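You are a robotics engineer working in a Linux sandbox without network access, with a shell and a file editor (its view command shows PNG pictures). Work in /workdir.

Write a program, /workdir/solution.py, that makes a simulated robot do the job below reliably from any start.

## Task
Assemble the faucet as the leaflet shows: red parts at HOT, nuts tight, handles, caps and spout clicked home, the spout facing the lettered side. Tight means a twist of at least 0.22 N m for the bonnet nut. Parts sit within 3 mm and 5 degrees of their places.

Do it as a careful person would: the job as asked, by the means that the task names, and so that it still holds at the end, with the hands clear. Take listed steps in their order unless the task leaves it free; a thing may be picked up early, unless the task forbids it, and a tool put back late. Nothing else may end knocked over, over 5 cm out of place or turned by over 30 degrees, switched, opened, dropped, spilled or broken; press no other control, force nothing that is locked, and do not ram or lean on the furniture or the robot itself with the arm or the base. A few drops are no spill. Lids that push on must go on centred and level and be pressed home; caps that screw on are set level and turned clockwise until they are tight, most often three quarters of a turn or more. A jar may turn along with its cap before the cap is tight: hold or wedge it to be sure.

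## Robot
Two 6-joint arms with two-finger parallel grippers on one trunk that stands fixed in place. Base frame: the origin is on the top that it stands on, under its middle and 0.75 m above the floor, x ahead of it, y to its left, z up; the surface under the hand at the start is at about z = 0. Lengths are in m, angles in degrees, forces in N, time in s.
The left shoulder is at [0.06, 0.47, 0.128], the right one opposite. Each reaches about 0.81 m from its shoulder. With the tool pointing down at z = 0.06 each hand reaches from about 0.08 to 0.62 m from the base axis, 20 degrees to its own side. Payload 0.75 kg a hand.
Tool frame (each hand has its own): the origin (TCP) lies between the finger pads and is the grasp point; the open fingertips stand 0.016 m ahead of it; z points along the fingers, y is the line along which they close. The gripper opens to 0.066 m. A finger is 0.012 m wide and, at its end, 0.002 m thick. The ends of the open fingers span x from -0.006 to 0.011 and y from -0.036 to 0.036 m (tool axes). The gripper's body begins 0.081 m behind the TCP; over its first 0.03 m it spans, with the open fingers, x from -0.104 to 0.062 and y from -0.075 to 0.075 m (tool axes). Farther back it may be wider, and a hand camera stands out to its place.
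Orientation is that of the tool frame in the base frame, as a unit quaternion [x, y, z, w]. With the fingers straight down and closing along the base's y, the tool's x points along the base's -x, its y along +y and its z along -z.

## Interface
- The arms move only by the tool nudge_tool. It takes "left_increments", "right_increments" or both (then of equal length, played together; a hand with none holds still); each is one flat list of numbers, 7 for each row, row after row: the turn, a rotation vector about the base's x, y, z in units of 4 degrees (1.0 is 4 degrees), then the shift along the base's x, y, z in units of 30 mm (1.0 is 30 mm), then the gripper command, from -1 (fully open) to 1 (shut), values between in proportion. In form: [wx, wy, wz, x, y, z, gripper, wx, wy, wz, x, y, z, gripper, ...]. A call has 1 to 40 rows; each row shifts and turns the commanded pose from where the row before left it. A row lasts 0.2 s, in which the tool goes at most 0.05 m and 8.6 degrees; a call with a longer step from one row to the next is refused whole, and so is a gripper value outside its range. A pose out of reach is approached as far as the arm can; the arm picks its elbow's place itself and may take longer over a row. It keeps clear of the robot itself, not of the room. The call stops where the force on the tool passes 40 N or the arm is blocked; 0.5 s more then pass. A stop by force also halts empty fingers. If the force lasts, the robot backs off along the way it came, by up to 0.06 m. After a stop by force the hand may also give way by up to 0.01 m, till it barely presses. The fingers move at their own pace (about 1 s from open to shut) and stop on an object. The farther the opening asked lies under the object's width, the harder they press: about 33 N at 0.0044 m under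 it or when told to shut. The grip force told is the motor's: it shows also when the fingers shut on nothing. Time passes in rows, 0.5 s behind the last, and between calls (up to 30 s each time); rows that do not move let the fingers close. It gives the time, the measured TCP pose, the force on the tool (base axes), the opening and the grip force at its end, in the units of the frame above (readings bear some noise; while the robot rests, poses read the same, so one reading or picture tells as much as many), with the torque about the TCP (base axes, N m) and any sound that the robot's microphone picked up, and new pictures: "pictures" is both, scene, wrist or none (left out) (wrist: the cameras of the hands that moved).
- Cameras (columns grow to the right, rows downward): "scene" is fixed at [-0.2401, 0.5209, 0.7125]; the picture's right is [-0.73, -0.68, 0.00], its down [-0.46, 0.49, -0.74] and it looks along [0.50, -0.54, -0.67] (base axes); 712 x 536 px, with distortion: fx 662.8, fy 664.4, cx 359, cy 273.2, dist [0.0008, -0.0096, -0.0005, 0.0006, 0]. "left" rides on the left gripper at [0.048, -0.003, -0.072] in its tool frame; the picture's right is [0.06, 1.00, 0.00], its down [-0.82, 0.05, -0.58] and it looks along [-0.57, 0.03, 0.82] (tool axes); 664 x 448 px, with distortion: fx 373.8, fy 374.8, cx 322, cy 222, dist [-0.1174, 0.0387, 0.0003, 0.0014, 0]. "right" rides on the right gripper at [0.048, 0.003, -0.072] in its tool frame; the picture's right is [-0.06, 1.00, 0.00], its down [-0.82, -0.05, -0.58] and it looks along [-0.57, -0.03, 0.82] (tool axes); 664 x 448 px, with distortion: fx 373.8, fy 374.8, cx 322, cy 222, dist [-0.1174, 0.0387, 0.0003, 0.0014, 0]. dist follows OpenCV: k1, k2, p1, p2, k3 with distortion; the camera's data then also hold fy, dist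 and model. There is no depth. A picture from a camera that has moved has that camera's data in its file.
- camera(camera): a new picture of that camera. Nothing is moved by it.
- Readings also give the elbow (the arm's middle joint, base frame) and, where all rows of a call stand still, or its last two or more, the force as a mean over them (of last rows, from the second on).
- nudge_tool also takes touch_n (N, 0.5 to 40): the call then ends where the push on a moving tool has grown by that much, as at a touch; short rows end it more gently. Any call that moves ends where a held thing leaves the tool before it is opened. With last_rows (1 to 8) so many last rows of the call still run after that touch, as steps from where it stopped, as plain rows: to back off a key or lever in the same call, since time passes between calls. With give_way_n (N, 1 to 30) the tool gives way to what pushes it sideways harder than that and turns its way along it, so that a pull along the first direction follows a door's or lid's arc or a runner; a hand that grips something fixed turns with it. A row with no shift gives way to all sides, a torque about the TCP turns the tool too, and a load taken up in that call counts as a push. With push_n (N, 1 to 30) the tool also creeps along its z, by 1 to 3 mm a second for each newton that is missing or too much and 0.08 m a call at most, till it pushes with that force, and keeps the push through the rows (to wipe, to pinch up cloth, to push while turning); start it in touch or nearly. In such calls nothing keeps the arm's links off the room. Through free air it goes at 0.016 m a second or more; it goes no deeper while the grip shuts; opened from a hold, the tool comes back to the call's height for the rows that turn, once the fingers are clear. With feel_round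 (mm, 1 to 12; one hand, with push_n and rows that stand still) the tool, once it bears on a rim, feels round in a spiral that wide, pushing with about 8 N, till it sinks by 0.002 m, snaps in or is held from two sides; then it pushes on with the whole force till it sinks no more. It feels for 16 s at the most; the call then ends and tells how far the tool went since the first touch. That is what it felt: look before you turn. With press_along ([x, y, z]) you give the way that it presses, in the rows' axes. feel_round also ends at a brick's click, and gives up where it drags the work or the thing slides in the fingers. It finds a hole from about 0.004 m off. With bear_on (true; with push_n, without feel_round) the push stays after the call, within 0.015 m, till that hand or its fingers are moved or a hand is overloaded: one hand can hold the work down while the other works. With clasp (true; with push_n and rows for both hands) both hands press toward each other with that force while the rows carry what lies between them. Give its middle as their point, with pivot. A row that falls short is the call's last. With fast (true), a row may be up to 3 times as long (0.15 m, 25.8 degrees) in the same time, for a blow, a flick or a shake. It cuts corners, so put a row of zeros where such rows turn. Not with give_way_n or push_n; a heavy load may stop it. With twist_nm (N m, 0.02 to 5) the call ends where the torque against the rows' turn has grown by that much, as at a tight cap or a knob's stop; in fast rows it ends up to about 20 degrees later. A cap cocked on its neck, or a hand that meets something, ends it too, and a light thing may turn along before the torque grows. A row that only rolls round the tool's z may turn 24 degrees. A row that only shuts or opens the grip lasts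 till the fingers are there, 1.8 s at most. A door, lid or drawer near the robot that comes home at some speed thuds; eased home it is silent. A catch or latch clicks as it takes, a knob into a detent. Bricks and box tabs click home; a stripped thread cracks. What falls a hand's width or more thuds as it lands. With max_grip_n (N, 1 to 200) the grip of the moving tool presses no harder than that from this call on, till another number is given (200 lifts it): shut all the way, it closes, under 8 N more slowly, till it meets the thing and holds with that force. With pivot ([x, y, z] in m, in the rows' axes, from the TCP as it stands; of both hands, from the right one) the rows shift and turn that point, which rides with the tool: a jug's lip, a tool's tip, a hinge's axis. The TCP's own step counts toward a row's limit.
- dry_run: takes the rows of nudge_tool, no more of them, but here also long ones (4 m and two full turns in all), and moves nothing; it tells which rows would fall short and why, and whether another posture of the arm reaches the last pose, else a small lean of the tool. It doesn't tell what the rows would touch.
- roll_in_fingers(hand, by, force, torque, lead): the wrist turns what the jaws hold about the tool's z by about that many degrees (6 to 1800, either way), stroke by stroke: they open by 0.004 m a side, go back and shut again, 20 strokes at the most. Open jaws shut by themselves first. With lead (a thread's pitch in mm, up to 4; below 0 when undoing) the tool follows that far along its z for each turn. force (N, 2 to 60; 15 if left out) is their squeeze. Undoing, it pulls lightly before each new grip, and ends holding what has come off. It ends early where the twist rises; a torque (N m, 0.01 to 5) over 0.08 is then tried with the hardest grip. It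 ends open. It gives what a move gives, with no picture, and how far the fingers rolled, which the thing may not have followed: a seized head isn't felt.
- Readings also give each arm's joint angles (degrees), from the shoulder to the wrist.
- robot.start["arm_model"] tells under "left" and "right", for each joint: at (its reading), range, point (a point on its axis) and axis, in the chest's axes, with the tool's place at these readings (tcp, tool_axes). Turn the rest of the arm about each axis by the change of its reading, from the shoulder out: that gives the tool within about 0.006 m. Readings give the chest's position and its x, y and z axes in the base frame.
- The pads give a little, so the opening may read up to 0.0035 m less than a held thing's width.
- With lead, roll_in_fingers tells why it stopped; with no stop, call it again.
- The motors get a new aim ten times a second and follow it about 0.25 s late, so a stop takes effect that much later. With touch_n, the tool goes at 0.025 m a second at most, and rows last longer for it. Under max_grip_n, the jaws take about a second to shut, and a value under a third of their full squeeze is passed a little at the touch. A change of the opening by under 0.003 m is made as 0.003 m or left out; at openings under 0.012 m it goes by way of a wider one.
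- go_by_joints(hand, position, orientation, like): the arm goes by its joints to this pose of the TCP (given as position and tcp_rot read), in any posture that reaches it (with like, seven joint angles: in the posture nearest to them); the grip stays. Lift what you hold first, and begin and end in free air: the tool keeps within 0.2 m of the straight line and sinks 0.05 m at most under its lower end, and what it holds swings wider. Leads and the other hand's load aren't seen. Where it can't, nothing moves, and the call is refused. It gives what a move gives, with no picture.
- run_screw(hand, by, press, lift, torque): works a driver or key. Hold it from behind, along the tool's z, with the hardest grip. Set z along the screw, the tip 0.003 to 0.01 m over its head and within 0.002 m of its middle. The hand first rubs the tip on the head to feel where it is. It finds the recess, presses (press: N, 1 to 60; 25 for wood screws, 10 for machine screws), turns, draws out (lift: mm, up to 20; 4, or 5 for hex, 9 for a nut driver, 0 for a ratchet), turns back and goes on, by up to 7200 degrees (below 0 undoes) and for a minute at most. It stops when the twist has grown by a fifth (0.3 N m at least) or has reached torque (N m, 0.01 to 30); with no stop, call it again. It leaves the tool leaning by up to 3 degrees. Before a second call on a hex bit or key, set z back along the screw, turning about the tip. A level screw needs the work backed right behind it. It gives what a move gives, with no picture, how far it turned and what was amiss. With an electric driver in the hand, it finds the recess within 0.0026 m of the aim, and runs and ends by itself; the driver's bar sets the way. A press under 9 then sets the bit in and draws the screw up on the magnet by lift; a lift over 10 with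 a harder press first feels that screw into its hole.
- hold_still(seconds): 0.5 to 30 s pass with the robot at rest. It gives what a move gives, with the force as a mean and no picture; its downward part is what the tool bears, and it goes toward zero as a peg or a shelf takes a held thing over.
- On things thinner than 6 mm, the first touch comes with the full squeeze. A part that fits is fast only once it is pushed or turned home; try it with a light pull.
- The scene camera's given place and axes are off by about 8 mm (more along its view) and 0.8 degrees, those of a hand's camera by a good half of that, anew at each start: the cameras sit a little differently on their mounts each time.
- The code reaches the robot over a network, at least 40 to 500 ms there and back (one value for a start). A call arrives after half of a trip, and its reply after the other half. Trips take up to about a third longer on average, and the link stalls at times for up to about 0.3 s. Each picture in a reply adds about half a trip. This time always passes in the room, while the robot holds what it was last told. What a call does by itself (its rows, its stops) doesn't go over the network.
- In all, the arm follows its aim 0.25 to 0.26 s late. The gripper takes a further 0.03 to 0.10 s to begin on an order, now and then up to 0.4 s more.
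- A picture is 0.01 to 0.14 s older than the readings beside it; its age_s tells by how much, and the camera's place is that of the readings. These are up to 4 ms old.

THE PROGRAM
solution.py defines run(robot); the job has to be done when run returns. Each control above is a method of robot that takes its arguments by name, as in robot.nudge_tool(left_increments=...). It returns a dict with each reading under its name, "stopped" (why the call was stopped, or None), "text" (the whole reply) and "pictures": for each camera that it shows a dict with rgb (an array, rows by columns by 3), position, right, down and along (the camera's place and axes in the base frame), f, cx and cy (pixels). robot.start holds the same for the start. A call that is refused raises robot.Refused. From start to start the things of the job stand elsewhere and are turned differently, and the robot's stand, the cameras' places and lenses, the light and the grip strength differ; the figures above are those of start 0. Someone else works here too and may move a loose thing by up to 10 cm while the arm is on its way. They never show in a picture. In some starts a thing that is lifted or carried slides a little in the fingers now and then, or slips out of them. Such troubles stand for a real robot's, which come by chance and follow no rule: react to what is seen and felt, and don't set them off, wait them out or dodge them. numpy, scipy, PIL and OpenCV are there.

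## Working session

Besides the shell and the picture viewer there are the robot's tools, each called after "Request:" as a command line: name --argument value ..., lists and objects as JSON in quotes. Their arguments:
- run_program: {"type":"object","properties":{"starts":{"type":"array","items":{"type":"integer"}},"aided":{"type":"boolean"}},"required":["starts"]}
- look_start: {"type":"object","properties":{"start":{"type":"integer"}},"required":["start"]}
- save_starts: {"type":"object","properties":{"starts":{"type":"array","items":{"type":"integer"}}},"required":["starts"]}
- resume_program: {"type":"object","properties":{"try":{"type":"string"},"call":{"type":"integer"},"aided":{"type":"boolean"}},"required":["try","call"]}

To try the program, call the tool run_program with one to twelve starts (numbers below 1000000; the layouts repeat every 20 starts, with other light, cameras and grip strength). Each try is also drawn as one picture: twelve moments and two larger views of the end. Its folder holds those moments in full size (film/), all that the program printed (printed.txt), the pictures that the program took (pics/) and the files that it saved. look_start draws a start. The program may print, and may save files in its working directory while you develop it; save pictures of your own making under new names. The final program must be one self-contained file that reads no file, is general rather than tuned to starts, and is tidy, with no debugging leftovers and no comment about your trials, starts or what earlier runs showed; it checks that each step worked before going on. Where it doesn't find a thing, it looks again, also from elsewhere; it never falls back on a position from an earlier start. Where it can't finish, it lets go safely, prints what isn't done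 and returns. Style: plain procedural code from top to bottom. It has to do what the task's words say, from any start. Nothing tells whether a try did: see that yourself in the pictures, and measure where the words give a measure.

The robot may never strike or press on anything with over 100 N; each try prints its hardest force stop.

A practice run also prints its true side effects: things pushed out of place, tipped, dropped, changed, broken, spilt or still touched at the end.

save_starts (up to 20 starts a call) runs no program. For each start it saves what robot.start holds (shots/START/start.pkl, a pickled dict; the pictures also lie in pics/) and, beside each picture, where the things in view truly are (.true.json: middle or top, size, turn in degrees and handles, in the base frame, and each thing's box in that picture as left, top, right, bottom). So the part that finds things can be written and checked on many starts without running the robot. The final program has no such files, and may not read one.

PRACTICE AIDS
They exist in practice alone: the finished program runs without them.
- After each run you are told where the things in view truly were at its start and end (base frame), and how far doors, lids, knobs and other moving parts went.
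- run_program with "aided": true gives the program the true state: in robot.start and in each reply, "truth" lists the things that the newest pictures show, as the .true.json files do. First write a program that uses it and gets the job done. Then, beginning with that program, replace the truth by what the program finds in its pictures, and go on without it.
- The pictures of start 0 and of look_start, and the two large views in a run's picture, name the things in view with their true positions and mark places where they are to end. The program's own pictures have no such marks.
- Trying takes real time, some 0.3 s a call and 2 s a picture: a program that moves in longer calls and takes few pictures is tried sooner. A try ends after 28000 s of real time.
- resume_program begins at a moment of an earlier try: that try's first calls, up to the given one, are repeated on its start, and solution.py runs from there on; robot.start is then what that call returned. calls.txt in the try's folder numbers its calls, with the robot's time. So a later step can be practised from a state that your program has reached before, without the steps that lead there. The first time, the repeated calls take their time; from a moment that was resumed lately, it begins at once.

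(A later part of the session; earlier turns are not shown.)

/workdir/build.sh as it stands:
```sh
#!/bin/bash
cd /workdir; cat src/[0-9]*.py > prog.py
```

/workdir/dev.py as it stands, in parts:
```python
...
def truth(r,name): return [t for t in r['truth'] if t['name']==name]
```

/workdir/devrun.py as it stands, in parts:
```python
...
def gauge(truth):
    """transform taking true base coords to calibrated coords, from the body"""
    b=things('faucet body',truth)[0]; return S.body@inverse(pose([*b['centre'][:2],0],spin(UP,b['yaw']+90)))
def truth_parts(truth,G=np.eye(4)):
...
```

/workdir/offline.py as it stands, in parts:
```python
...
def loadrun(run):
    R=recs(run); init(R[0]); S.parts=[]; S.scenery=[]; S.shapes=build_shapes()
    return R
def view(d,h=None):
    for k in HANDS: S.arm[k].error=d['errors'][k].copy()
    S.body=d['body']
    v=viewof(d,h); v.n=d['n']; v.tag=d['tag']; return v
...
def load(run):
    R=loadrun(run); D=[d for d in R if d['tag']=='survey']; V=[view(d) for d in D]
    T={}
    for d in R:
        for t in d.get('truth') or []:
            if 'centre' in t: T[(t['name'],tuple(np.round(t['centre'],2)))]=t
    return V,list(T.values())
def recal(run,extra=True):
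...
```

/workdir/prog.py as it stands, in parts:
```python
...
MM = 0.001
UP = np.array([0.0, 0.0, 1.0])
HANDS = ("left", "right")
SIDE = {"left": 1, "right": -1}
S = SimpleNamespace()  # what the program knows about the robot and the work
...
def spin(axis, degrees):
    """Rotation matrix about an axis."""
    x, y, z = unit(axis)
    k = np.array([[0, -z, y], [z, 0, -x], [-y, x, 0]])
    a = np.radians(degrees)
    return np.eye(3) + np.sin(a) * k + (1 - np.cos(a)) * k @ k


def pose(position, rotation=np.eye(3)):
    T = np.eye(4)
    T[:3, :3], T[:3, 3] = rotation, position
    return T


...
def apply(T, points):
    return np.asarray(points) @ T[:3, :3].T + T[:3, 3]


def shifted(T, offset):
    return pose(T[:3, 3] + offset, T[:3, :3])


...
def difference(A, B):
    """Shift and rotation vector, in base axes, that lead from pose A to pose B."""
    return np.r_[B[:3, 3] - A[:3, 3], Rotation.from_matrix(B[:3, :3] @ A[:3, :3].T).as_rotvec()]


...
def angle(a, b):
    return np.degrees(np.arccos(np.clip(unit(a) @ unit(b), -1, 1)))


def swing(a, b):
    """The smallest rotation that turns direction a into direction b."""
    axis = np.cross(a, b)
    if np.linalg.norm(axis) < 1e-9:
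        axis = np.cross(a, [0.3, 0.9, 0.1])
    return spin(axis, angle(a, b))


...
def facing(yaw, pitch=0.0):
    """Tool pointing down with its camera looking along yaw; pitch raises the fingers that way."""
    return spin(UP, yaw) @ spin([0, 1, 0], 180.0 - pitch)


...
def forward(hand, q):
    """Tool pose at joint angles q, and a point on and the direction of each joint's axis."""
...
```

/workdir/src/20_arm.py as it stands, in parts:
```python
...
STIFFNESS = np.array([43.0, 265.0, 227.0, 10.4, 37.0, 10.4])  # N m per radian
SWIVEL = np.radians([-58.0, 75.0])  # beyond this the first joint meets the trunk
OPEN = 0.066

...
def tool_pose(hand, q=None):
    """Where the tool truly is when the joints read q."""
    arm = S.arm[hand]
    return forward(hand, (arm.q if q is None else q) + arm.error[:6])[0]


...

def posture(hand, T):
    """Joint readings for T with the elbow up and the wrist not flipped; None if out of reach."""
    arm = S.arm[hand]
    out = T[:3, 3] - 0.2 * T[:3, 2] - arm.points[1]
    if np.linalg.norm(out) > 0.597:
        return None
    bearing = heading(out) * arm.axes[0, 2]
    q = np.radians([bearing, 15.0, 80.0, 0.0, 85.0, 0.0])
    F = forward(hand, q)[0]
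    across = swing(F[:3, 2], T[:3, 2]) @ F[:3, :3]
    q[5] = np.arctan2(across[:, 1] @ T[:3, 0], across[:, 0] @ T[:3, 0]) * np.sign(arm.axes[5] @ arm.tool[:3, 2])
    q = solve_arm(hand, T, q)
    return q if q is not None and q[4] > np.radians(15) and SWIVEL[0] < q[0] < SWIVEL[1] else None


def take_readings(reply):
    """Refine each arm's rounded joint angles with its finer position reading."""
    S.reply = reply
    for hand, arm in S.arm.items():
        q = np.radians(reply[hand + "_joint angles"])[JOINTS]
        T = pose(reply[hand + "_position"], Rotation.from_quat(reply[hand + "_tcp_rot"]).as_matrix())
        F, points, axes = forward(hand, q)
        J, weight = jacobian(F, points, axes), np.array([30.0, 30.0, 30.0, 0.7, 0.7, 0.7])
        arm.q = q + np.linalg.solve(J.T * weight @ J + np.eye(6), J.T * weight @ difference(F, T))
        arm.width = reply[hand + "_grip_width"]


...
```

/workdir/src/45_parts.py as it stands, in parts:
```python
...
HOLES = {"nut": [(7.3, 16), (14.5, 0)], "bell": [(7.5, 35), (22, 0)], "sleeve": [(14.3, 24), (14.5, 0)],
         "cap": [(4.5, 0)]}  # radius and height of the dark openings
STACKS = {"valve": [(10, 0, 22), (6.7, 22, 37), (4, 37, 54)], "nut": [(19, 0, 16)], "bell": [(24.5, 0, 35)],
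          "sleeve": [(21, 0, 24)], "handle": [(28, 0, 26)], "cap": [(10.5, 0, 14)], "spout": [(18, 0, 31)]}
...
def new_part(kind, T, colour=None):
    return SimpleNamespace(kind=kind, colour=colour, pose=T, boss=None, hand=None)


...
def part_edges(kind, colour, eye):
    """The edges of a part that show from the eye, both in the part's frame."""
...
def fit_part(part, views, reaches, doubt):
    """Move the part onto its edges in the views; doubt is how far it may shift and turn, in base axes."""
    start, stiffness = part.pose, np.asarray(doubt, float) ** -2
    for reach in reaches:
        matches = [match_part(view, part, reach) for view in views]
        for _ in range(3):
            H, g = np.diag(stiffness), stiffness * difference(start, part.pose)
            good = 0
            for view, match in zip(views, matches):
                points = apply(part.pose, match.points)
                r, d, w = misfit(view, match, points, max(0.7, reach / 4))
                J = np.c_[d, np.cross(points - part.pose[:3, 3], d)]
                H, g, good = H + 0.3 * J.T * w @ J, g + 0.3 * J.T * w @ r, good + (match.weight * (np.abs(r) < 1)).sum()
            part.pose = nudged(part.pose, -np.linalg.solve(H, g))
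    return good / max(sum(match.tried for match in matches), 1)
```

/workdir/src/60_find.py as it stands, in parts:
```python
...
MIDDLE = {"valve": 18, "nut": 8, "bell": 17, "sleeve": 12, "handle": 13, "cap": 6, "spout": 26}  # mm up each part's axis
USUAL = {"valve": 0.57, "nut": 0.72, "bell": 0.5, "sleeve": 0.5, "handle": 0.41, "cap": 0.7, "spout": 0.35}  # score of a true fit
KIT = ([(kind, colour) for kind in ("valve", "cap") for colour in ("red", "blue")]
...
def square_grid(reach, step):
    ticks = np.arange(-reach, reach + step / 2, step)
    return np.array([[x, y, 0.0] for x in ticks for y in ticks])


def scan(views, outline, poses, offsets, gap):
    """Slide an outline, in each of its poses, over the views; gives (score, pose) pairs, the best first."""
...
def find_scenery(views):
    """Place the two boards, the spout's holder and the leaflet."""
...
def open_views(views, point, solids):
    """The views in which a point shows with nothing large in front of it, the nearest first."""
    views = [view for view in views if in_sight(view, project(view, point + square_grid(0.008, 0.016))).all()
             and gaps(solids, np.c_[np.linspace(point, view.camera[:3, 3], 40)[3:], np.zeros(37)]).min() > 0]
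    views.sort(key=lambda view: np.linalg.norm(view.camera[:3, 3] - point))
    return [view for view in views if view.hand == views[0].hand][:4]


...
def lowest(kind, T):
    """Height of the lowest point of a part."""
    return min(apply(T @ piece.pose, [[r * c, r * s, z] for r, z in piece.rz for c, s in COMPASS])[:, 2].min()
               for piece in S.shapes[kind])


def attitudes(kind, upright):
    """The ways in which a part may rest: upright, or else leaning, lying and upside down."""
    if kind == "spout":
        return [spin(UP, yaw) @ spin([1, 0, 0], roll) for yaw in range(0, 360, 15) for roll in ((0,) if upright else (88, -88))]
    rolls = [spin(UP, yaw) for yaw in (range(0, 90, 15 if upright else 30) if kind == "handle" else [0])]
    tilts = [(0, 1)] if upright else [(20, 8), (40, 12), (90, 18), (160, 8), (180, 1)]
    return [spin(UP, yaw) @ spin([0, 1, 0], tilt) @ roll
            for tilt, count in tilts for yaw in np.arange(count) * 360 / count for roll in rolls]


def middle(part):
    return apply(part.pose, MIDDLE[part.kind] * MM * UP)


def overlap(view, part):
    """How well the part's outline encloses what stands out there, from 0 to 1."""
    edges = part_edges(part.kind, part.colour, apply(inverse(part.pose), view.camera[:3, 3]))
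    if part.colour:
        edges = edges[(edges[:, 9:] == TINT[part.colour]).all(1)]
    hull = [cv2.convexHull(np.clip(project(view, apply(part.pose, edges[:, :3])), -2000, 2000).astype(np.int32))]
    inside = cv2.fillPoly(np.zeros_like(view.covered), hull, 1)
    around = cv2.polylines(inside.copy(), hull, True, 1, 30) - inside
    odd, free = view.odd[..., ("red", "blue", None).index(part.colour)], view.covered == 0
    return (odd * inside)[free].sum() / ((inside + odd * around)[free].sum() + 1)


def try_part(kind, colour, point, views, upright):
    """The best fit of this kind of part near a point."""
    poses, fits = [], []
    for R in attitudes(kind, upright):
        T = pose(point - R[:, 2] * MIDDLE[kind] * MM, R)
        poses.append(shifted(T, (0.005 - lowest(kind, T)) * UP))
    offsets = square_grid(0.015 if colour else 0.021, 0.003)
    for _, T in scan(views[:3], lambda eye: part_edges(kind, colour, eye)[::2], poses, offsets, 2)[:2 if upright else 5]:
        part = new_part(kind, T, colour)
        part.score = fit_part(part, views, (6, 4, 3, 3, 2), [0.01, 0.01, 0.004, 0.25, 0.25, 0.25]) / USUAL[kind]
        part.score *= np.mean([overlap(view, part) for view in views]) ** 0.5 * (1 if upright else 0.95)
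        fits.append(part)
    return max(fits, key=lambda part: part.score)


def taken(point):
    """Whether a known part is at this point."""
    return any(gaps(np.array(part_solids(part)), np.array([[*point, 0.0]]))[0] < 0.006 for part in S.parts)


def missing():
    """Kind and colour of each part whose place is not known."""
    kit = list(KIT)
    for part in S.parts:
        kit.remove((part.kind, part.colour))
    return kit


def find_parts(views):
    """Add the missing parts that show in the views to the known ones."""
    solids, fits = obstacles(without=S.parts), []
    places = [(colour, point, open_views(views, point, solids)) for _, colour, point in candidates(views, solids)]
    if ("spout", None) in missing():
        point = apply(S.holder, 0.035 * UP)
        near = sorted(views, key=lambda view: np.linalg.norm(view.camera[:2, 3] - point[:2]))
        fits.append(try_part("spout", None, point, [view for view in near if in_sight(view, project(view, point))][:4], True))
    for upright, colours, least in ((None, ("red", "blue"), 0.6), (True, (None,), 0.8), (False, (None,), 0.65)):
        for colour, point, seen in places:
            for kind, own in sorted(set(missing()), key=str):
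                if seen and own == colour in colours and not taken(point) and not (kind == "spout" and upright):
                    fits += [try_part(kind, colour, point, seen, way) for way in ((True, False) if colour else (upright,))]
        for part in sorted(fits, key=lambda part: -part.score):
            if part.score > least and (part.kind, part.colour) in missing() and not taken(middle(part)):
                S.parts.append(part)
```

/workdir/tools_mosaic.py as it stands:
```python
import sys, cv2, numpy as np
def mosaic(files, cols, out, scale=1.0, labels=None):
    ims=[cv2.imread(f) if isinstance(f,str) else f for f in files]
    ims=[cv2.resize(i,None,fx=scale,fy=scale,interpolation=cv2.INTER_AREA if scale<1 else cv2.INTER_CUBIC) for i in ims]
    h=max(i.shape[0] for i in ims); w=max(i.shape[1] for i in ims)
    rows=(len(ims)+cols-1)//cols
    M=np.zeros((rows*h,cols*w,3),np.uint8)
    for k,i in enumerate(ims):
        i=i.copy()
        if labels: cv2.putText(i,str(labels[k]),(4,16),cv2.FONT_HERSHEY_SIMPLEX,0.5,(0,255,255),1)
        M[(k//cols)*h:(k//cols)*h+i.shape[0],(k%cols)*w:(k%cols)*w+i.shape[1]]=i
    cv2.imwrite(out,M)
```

View /workdir/tmp/a.png

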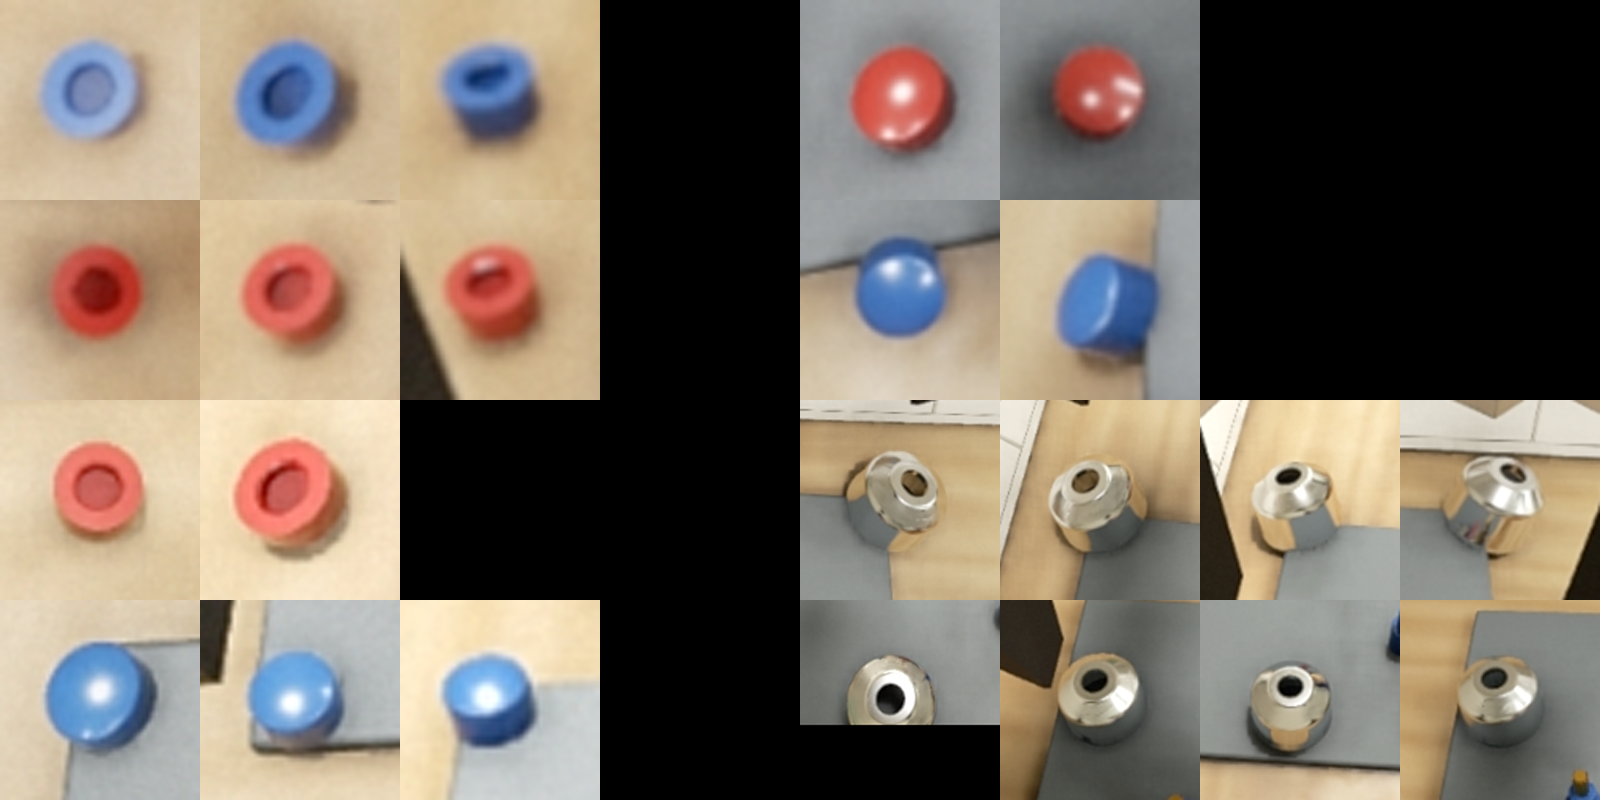

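```bash
cd /workdir; python3 - <<'EOF'
s=open('src/45_parts.py').read()
s=s.replace('"cap": [(4.5, 0)]}','"cap": [(5.6, 0)]}')
s=s.replace('''    return good / max(sum(match.tried for match in matches), 1)
''','''    tried = sum(match.tried for match in matches)
    part.evidence = good - 0.35 * tried
    return good / max(tried, 1)
''')
open('src/45_parts.py','w').write(s)
s=open('src/60_find.py').read()
s=s.replace('''    return (odd * inside)[free].sum() / ((inside + odd * around)[free].sum() + 1)
''','''    inner, outer = ((odd * mask)[free].sum() / (mask[free].sum() + 1.0) for mask in (inside, around))
    return np.sqrt(inner) * (1 - outer)
''')
s=s.replace('''    """How well the part's outline encloses what stands out there, from 0 to 1."""''','''    """How much the part's place stands out and how plain its surroundings are, from 0 to 1."""''')
i=s.index('def try_part('); j=s.index('def taken(')
s=s[:i]+'''def resting(kind, point, upright):
    """Poses in which a part rests on the table with its middle over the point."""
    poses = [pose(point - R[:, 2] * MIDDLE[kind] * MM, R) for R in attitudes(kind, upright)]
    return [shifted(T, (0.005 - lowest(kind, T)) * UP) for T in poses]


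def try_part(kind, colour, poses, views, reach):
    """The best fit of this kind of part within reach of any of the poses."""
    ranked = scan(views[:3], lambda eye: part_edges(kind, colour, eye)[::2], poses, square_grid(reach, 0.003), 2)
    flipped = [fit for fit in ranked if fit[1][2, 2] < -0.99]
    fits = []
    for _, T in ranked[:2 + len(poses) // 12] + flipped[:1]:
        part = new_part(kind, T, colour)
        part.share = fit_part(part, views, (6, 4, 3, 3, 2), [0.01, 0.01, 0.004, 0.25, 0.25, 0.25])
        part.iou = np.mean([overlap(view, part) for view in views])
        part.score = part.share * part.iou / USUAL[kind]
        fits.append(part)
    return max(fits, key=lambda part: part.evidence)


'''+s[j:]
i=s.index('    if ("spout", None) in missing():')
s=s[:i]+'''    if ("spout", None) in missing():
        poses = [S.holder @ pose(0.009 * UP, R) for R in attitudes("spout", True)]
        fits.append(try_part("spout", None, poses, open_views(views, apply(S.holder, 0.045 * UP), solids), 0.006))
    for colours, ways, least in ((("red", "blue"), (True, False), 0.6), ((None,), (True,), 0.8), ((None,), (False,), 0.6)):
        for colour, point, seen in places:
            for kind, own in sorted(set(missing()), key=str):
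                if seen and own == colour in colours and not taken(point) and (kind, ways) != ("spout", (True,)):
                    poses = [T for upright in ways for T in resting(kind, point, upright)]
                    fits.append(try_part(kind, colour, poses, seen, 0.03 if kind in ("bell", "spout") else 0.018))
        for part in sorted(fits, key=lambda part: -part.score):
            if part.score > least and (part.kind, part.colour) in missing() and not taken(middle(part)):
                S.parts.append(part)
    return fits
'''
s=s.replace('{"valve": 0.57, "nut": 0.72, "bell": 0.5, "sleeve": 0.5, "handle": 0.41, "cap": 0.7, "spout": 0.35}','{"valve": 0.57, "nut": 0.72, "bell": 0.47, "sleeve": 0.5, "handle": 0.39, "cap": 0.72, "spout": 0.35}')
open('src/60_find.py','w').write(s)
EOF
./build.sh
cat > tmp/det.py <<'EOF'
from offline import *
import pickle,sys,os
for s in eval(os.environ['L']):
    V,T=recal(f'022_start{s}'); G=gauge(T); TP=truth_parts(T,G); find_scenery(V); t0=time.time(); F=find_parts(V); line=f'{s} {time.time()-t0:.0f}s miss={missing()} '
    for p in sorted(S.parts,key=lambda p:p.kind):
        c=apply(p.pose,[0.0465,0,0.095]) if p.kind=='spout' else apply(p.pose,STACKS[p.kind][-1][2]/2*MM*UP)
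        d,q=min(((np.linalg.norm(c-q.centre),q) for q in TP if q.kind==p.kind and q.colour==p.colour),key=lambda x:x[0])
        line+=f"{p.kind[:2]}:{p.score:.2f}/{d*1e3:.0f}/{angle(p.pose[:3,2],UP):.0f}"+(f"({q.truth['tilt']}) " if q.truth['tilt']>3 else ' ')
    line+='   FALSE '+' '.join(f"{p.kind[:2]}:{p.score:.2f}" for p in sorted((p for p in F if not taken(middle(p))),key=lambda p:-p.score)[:3])
    print(line,flush=True)
EOF
export OMP_NUM_THREADS=1 OPENBLAS_NUM_THREADS=1; L="(1,3,4,5,8)" python3 - < tmp/det.py & L="(11,15,16,19)" python3 - < tmp/det.py; wait
```

```text
1 28s miss=[] be:0.91/3/1 be:0.88/2/1 ca:1.13/0/3 ca:1.04/1/29 ha:0.93/1/2 ha:0.92/2/3 nu:1.04/1/2 nu:0.99/1/1 sl:0.69/4/4 sp:0.61/93/2 va:1.21/1/93(90) va:0.96/3/2    FALSE be:0.42 ha:0.41 ha:0.41
3 16s miss=[] be:0.90/1/1 be:0.86/1/1 ca:1.00/1/173(180) ca:0.88/6/173(180) ha:0.98/1/1 ha:0.96/1/2 nu:0.98/0/1 nu:0.82/1/2 sl:0.89/1/1 sp:0.68/91/2 va:1.34/1/93(90) va:1.09/1/1    FALSE va:0.44 ha:0.40 be:0.33
11 88s miss=[('spout', None)] be:0.97/3/1 be:0.94/1/1 ca:1.07/1/25 ca:0.90/1/15 ha:1.02/1/1 ha:0.93/1/2 nu:1.01/3/2 nu:1.01/1/3 sl:0.71/2/11(14) va:1.25/1/34(35) va:1.06/2/0    FALSE sp:0.58 sp:0.48 sp:0.42
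15 33s miss=[] be:0.82/2/15(15) be:0.78/1/1 ca:1.10/0/7 ca:1.09/2/6 ha:1.06/0/2 ha:0.99/1/4 nu:1.09/1/2 nu:1.06/2/2 sl:1.17/1/2 sp:0.93/1/2 va:1.22/0/33(33) va:0.83/1/1    FALSE be:0.46 be:0.39 be:0.38
4 96s miss=[('spout', None)] be:1.05/3/0 be:0.80/2/1 ca:1.22/2/28(30) ca:1.07/3/37 ha:1.01/1/1 ha:0.92/2/3 nu:0.94/2/2 nu:0.70/3/2 sl:0.95/2/15(17) va:0.95/4/0 va:0.84/2/1    FALSE be:0.72 sp:0.60 va:0.57
5 37s miss=[] be:0.88/1/15(15) be:0.68/1/1 ca:1.17/1/2 ca:1.10/1/2 ha:1.13/2/1 ha:1.09/2/1 nu:0.99/5/16 nu:0.95/0/2 sl:0.99/3/1 sp:0.92/3/3 va:1.06/1/1 va:0.97/1/1    FALSE be:0.58 be:0.53 be:0.46
16 107s miss=[] be:1.09/5/1 be:0.66/3/12(12) ca:1.14/2/10 ca:1.00/2/18 ha:0.85/2/2 ha:0.81/1/6 nu:0.92/5/2 nu:0.88/3/2 sl:0.82/2/16(15) sp:0.66/2/0 va:1.01/3/0 va:0.93/3/1    FALSE be:0.43 be:0.43 be:0.37
8 88s miss=[] be:1.01/4/1 be:0.93/3/0 ca:1.20/1/36(37) ca:1.03/2/10 ha:0.86/1/2 ha:0.78/1/5 nu:0.99/4/2 nu:0.85/1/1 sl:0.65/1/173(16) sp:0.97/3/2 va:1.06/7/1 va:0.73/5/2    FALSE ha:0.46 ha:0.43 ha:0.42
19 73s miss=[('spout', None)] be:1.02/1/0 be:0.76/1/16(14) ca:1.06/1/172(180) ca:0.95/0/5 ha:1.11/1/2 ha:1.11/1/3 nu:0.88/1/2 nu:0.83/1/1 sl:1.03/1/1 va:1.11/1/0 va:0.98/1/1    FALSE sp:0.58 va:0.54 sp:0.53
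```

```bash
cd /workdir; python3 - <<'EOF'
s=open('src/60_find.py').read()
i=s.index('def try_part('); j=s.index('def taken(')
s=s[:i]+'''def best_fit(kind, colour, poses, views, reaches):
    """The best of the fits from these poses; standing level and the right way up count as more likely."""
    fits = []
    for T in poses:
        part = new_part(kind, T, colour)
        part.share = fit_part(part, views, reaches, [0.01, 0.01, 0.004, 0.25, 0.25, 0.25])
        fits.append(part)
        axis = part.pose[:3, 2]
        if abs(axis[2]) > 0.75 and kind != "spout":
            centre, R = middle(part), swing(axis, np.sign(axis[2]) * UP) @ part.pose[:3, :3]
            level = new_part(kind, pose(centre - R[:, 2] * MIDDLE[kind] * MM, R), colour)
            level.share = fit_part(level, views, reaches[-3:], [0.01, 0.01, 0.004, 1e-3, 1e-3, 0.25])
            level.evidence += 0.12 * abs(level.evidence)
            fits.append(level)
    return max(fits, key=lambda part: part.evidence * (0.7 if part.pose[2, 2] < -0.5 and kind == "sleeve" else 1))


def try_part(kind, colour, poses, views, reach):
    """The best fit of this kind of part within reach of any of the poses, with its score."""
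    ranked = scan(views, lambda eye: part_edges(kind, colour, eye)[::2], poses, square_grid(reach, 0.003), 2)
    starts = ranked[:2 + min(len(poses) // 12, 3)] + [fit for fit in ranked if abs(fit[1][2, 2]) > 0.99][:2 * bool(colour)]
    part = best_fit(kind, colour, [T for _, T in starts], views, (6, 4, 3, 3, 2))
    part.score = part.share * np.mean([overlap(view, part) for view in views]) / USUAL[kind]
    return part


'''+s[j:]
i=s.index('    if ("spout", None) in missing():')
s=s[:i]+'''    if ("spout", None) in missing():
        poses = [S.holder @ pose(0.009 * UP, spin(UP, yaw) @ spin([0, 1, 0], 2)) for yaw in range(0, 360, 6)]
        fits.append(try_part("spout", None, poses, [view for view in views if view.hand == "right"][-8:], 0.003))
    for colours, ways, least in ((("red", "blue"), (True, False), 0.6), ((None,), (True,), 0.65), ((None,), (False,), 0.55)):
        for colour, point, seen in [place for place in places if place[0] in colours and place[2] and not taken(place[1])][:20]:
            for kind, own in sorted(set(missing()), key=str):
                if own == colour and (kind, ways) != ("spout", (True,)):
                    poses = [T for upright in ways for T in resting(kind, point, upright)]
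                    fits.append(try_part(kind, colour, poses, seen, 0.027 if kind in ("bell", "spout") else 0.015))
        for part in sorted(fits, key=lambda part: -part.score):
            if part.score > least and (part.kind, part.colour) in missing() and not taken(middle(part)):
                S.parts.append(part)
    return fits
'''
s=s.replace('{"valve": 0.57, "nut": 0.72, "bell": 0.47, "sleeve": 0.5, "handle": 0.39, "cap": 0.72, "spout": 0.35}','{"valve": 0.57, "nut": 0.68, "bell": 0.42, "sleeve": 0.45, "handle": 0.38, "cap": 0.72, "spout": 0.35}')
s=s.replace('''        return [spin(UP, yaw) @ spin([1, 0, 0], roll) for yaw in range(0, 360, 15) for roll in ((0,) if upright else (88, -88))]''',
'''        return [spin(UP, yaw) @ spin([1, 0, 0], roll) for yaw in range(0, 360, 10) for roll in (88, -88)]''')
s=s.replace("views[0].hand][:4]","views[0].hand][:4]")
open('src/60_find.py','w').write(s)
EOF
./build.sh
export OMP_NUM_THREADS=1 OPENBLAS_NUM_THREADS=1; L="(1,3,4,5,8)" python3 - < tmp/det.py & L="(11,15,16,19)" python3 - < tmp/det.py; wait
```

```text
1 16s miss=[] be:0.98/3/0 be:0.98/2/0 ca:1.12/0/0 ca:0.99/1/0 ha:0.97/0/0 ha:0.93/1/0 nu:1.11/1/0 nu:1.05/1/0 sl:0.73/3/0 sp:0.85/2/3 va:1.21/1/93(90) va:0.96/3/2    FALSE be:0.47 ha:0.42 sl:0.33
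11 20s miss=[] be:1.10/2/0 be:1.04/1/0 ca:1.01/1/0 ca:0.91/1/0 ha:1.03/1/0 ha:0.96/1/0 nu:1.07/3/0 nu:1.06/1/0 sl:0.79/2/11(14) sp:0.92/1/3 va:1.25/1/34(35) va:1.05/2/0    FALSE ha:0.43 be:0.42 sl:0.33
3 20s miss=[] be:1.02/1/0 be:0.97/1/0 ca:1.00/1/173(180) ca:0.85/6/180(180) ha:1.01/0/0 ha:0.96/1/0 nu:1.01/1/0 nu:0.87/1/0 sl:0.98/1/0 sp:0.75/0/3 va:1.34/1/93(90) va:1.12/1/0    FALSE va:0.44 ha:0.41 be:0.36
15 20s miss=[] be:0.91/2/15(15) be:0.88/1/0 ca:1.10/1/0 ca:1.06/1/0 ha:1.12/0/0 ha:1.06/2/0 nu:1.14/1/0 nu:1.10/2/0 sl:1.25/1/0 sp:1.00/1/3 va:1.22/0/33(33) va:0.81/1/0    FALSE be:0.40 be:0.39 ha:0.34
4 20s miss=[] be:1.17/3/0 be:0.87/3/0 ca:1.22/2/28(30) ca:1.07/3/37 ha:1.07/1/0 ha:0.99/1/0 nu:0.99/2/0 nu:0.74/3/0 sl:1.05/2/15(17) sp:0.90/1/3 va:0.93/4/0 va:0.83/2/0    FALSE va:0.54 ha:0.47 be:0.40
16 36s miss=[] be:1.19/5/0 be:0.67/2/16(12) ca:1.13/1/0 ca:1.00/2/11 ha:0.95/2/0 ha:0.84/2/0 nu:0.96/5/0 nu:0.94/3/0 sl:0.80/3/13(15) sp:0.85/2/3 va:1.01/3/0 va:0.93/3/0    FALSE be:0.50 be:0.43 ha:0.42
5 22s miss=[] be:0.99/1/15(15) be:0.77/1/0 ca:1.17/1/0 ca:1.09/1/0 ha:1.16/1/0 ha:1.13/2/0 nu:1.05/5/16 nu:0.98/0/0 sl:1.10/3/0 sp:1.02/3/3 va:1.01/1/0 va:0.98/1/0    FALSE ha:0.42 sl:0.35 ha:0.34
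19 18s miss=[] be:1.15/1/0 be:0.82/1/15(14) ca:0.98/0/180(180) ca:0.95/1/0 ha:1.16/1/0 ha:1.12/1/0 nu:0.91/1/0 nu:0.89/1/0 sl:1.13/0/0 sp:0.94/1/3 va:1.10/1/0 va:0.98/1/0    FALSE va:0.54 ha:0.47 be:0.45
8 17s miss=[] be:1.14/4/0 be:1.02/3/0 ca:1.20/1/36(37) ca:1.04/2/0 ha:0.88/1/0 ha:0.75/2/0 nu:1.05/4/0 nu:0.91/1/0 sl:0.72/2/9(16) sp:0.93/3/3 va:1.10/7/0 va:0.71/5/0    FALSE ha:0.44 sl:0.34 ha:0.33
```

```bash
cd /workdir
cat > tmp/t.py <<'EOF'
from offline import *
R=loadrun('022_start1')
for h in HANDS:
    a=S.arm[h]; T,p,ax=forward(h,np.zeros(6)); print(h); print(np.c_[p*1e3,ax].round(2)); print(T[:3].round(3)); print(np.degrees(a.limits).T)
EOF
python3 - < tmp/t.py
```

```text
left
[[ 60.   470.2   80.     0.     0.    -1.  ]
 [ 60.   470.2  128.    -0.     1.     0.  ]
 [119.55 470.19 428.01  -0.     1.    -0.  ]
 [119.56 470.15 628.01  -0.     0.    -1.  ]
 [119.53 470.2  728.08   0.     1.     0.  ]
 [119.57 470.22 832.88  -0.     0.    -1.  ]]
[[ 1.    0.   -0.    0.12]
 [-0.    1.   -0.    0.47]
 [ 0.    0.    1.    0.93]]
[[-175. -104.    2. -175. -105. -175.]
 [ 175.   70.  178.  175.  126.  175.]]
right
[[  60.   -469.8    80.      0.      0.      1.  ]
 [  60.   -469.8   128.      0.      1.      0.  ]
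 [ 119.52 -469.78  428.      0.      1.      0.  ]
 [ 119.53 -469.82  628.04   -0.     -0.      1.  ]
 [ 119.47 -469.76  728.02    0.      1.      0.  ]
 [ 119.44 -469.79  832.73   -0.      0.      1.  ]]
[[ 1.   -0.   -0.    0.12]
 [ 0.    1.    0.   -0.47]
 [ 0.   -0.    1.    0.93]]
[[-175. -104.    2. -175. -105. -175.]
 [ 175.   70.  178.  175.  126.  175.]]
```

```bash
cd /workdir; python3 - <<'EOF'
s=open('src/20_arm.py').read()
i=s.index('def posture('); j=s.index('def take_readings')
s=s[:i]+'''def postures(hand, poses):
    """For a stack of tool poses: joint readings with the elbow up, which of them the arm can take, elbows and wrists."""
    arm = S.arm[hand]
    shoulder, sense = arm.points[1], arm.axes[0, 2]
    upper, fore, tool = np.linalg.norm(np.diff([shoulder, arm.points[2], arm.points[4], arm.tool[:3, 3]], axis=0), axis=1)
    wrist = poses[:, :3, 3] - tool * poses[:, :3, 2]
    x, y, z = (wrist - shoulder).T
    bearing, slope, span = np.arctan2(y, x), np.arctan2(np.hypot(x, y), z), np.sqrt(x * x + y * y + z * z)
    first = slope - np.arccos(np.clip((upper ** 2 + span ** 2 - fore ** 2) / (2 * upper * span), -1, 1))
    second = slope + np.arccos(np.clip((fore ** 2 + span ** 2 - upper ** 2) / (2 * fore * span), -1, 1))
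    elbow = shoulder + upper * np.c_[np.sin(first) * np.cos(bearing), np.sin(first) * np.sin(bearing), np.cos(first)]
    M = Rotation.from_euler("ZY", np.c_[bearing, second]).as_matrix().transpose(0, 2, 1) @ poses[:, :3, :3]
    q = np.c_[sense * bearing, first - CRANK, second - first + CRANK, sense * np.arctan2(M[:, 1, 2], M[:, 0, 2]),
              np.arccos(np.clip(M[:, 2, 2], -1, 1)), sense * np.arctan2(M[:, 2, 1], -M[:, 2, 0])] - arm.error[:6]
    return q, (span < 0.596) & (q > LIMITS[:, 0]).all(1) & (q < LIMITS[:, 1]).all(1), elbow, wrist


def posture(hand, T):
    """Joint readings for one tool pose; None if it is out of reach."""
    q, possible = postures(hand, T[None])[:2]
    return q[0] if possible[0] else None


'''+s[j:]
s=s.replace('''SWIVEL = np.radians([-58.0, 75.0])  # beyond this the first joint meets the trunk
''','''LIMITS = np.radians([[-58, 74], [-100, 67], [20, 174], [-100, 100], [15, 122], [-168, 168]])  # for planning
CRANK = np.arctan2(0.0595, 0.3)  # the elbow's offset from the upper arm's line
''')
open('src/20_arm.py','w').write(s)
EOF
./build.sh; cat > tmp/t.py <<'EOF'
from offline import *
V,T=load('022_start1')
rng=np.random.default_rng(0)
for h in HANDS:
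    e=[]
    for k in range(300):
        T=pose([rng.uniform(.15,.5),SIDE[h]*rng.uniform(0,.5),rng.uniform(0,.3)],facing(rng.uniform(0,360),rng.uniform(-40,50)))
        q=posture(h,T)
        if q is not None: e.append(np.abs(difference(T,tool_pose(h,q))))
    print(len(e),np.max(e,0)*1e3)
EOF
python3 - < tmp/t.py
```

```text
222 [0.07 0.07 0.1  1.17 1.17 0.81]
242 [0.14 0.14 0.12 1.03 1.03 0.77]
```

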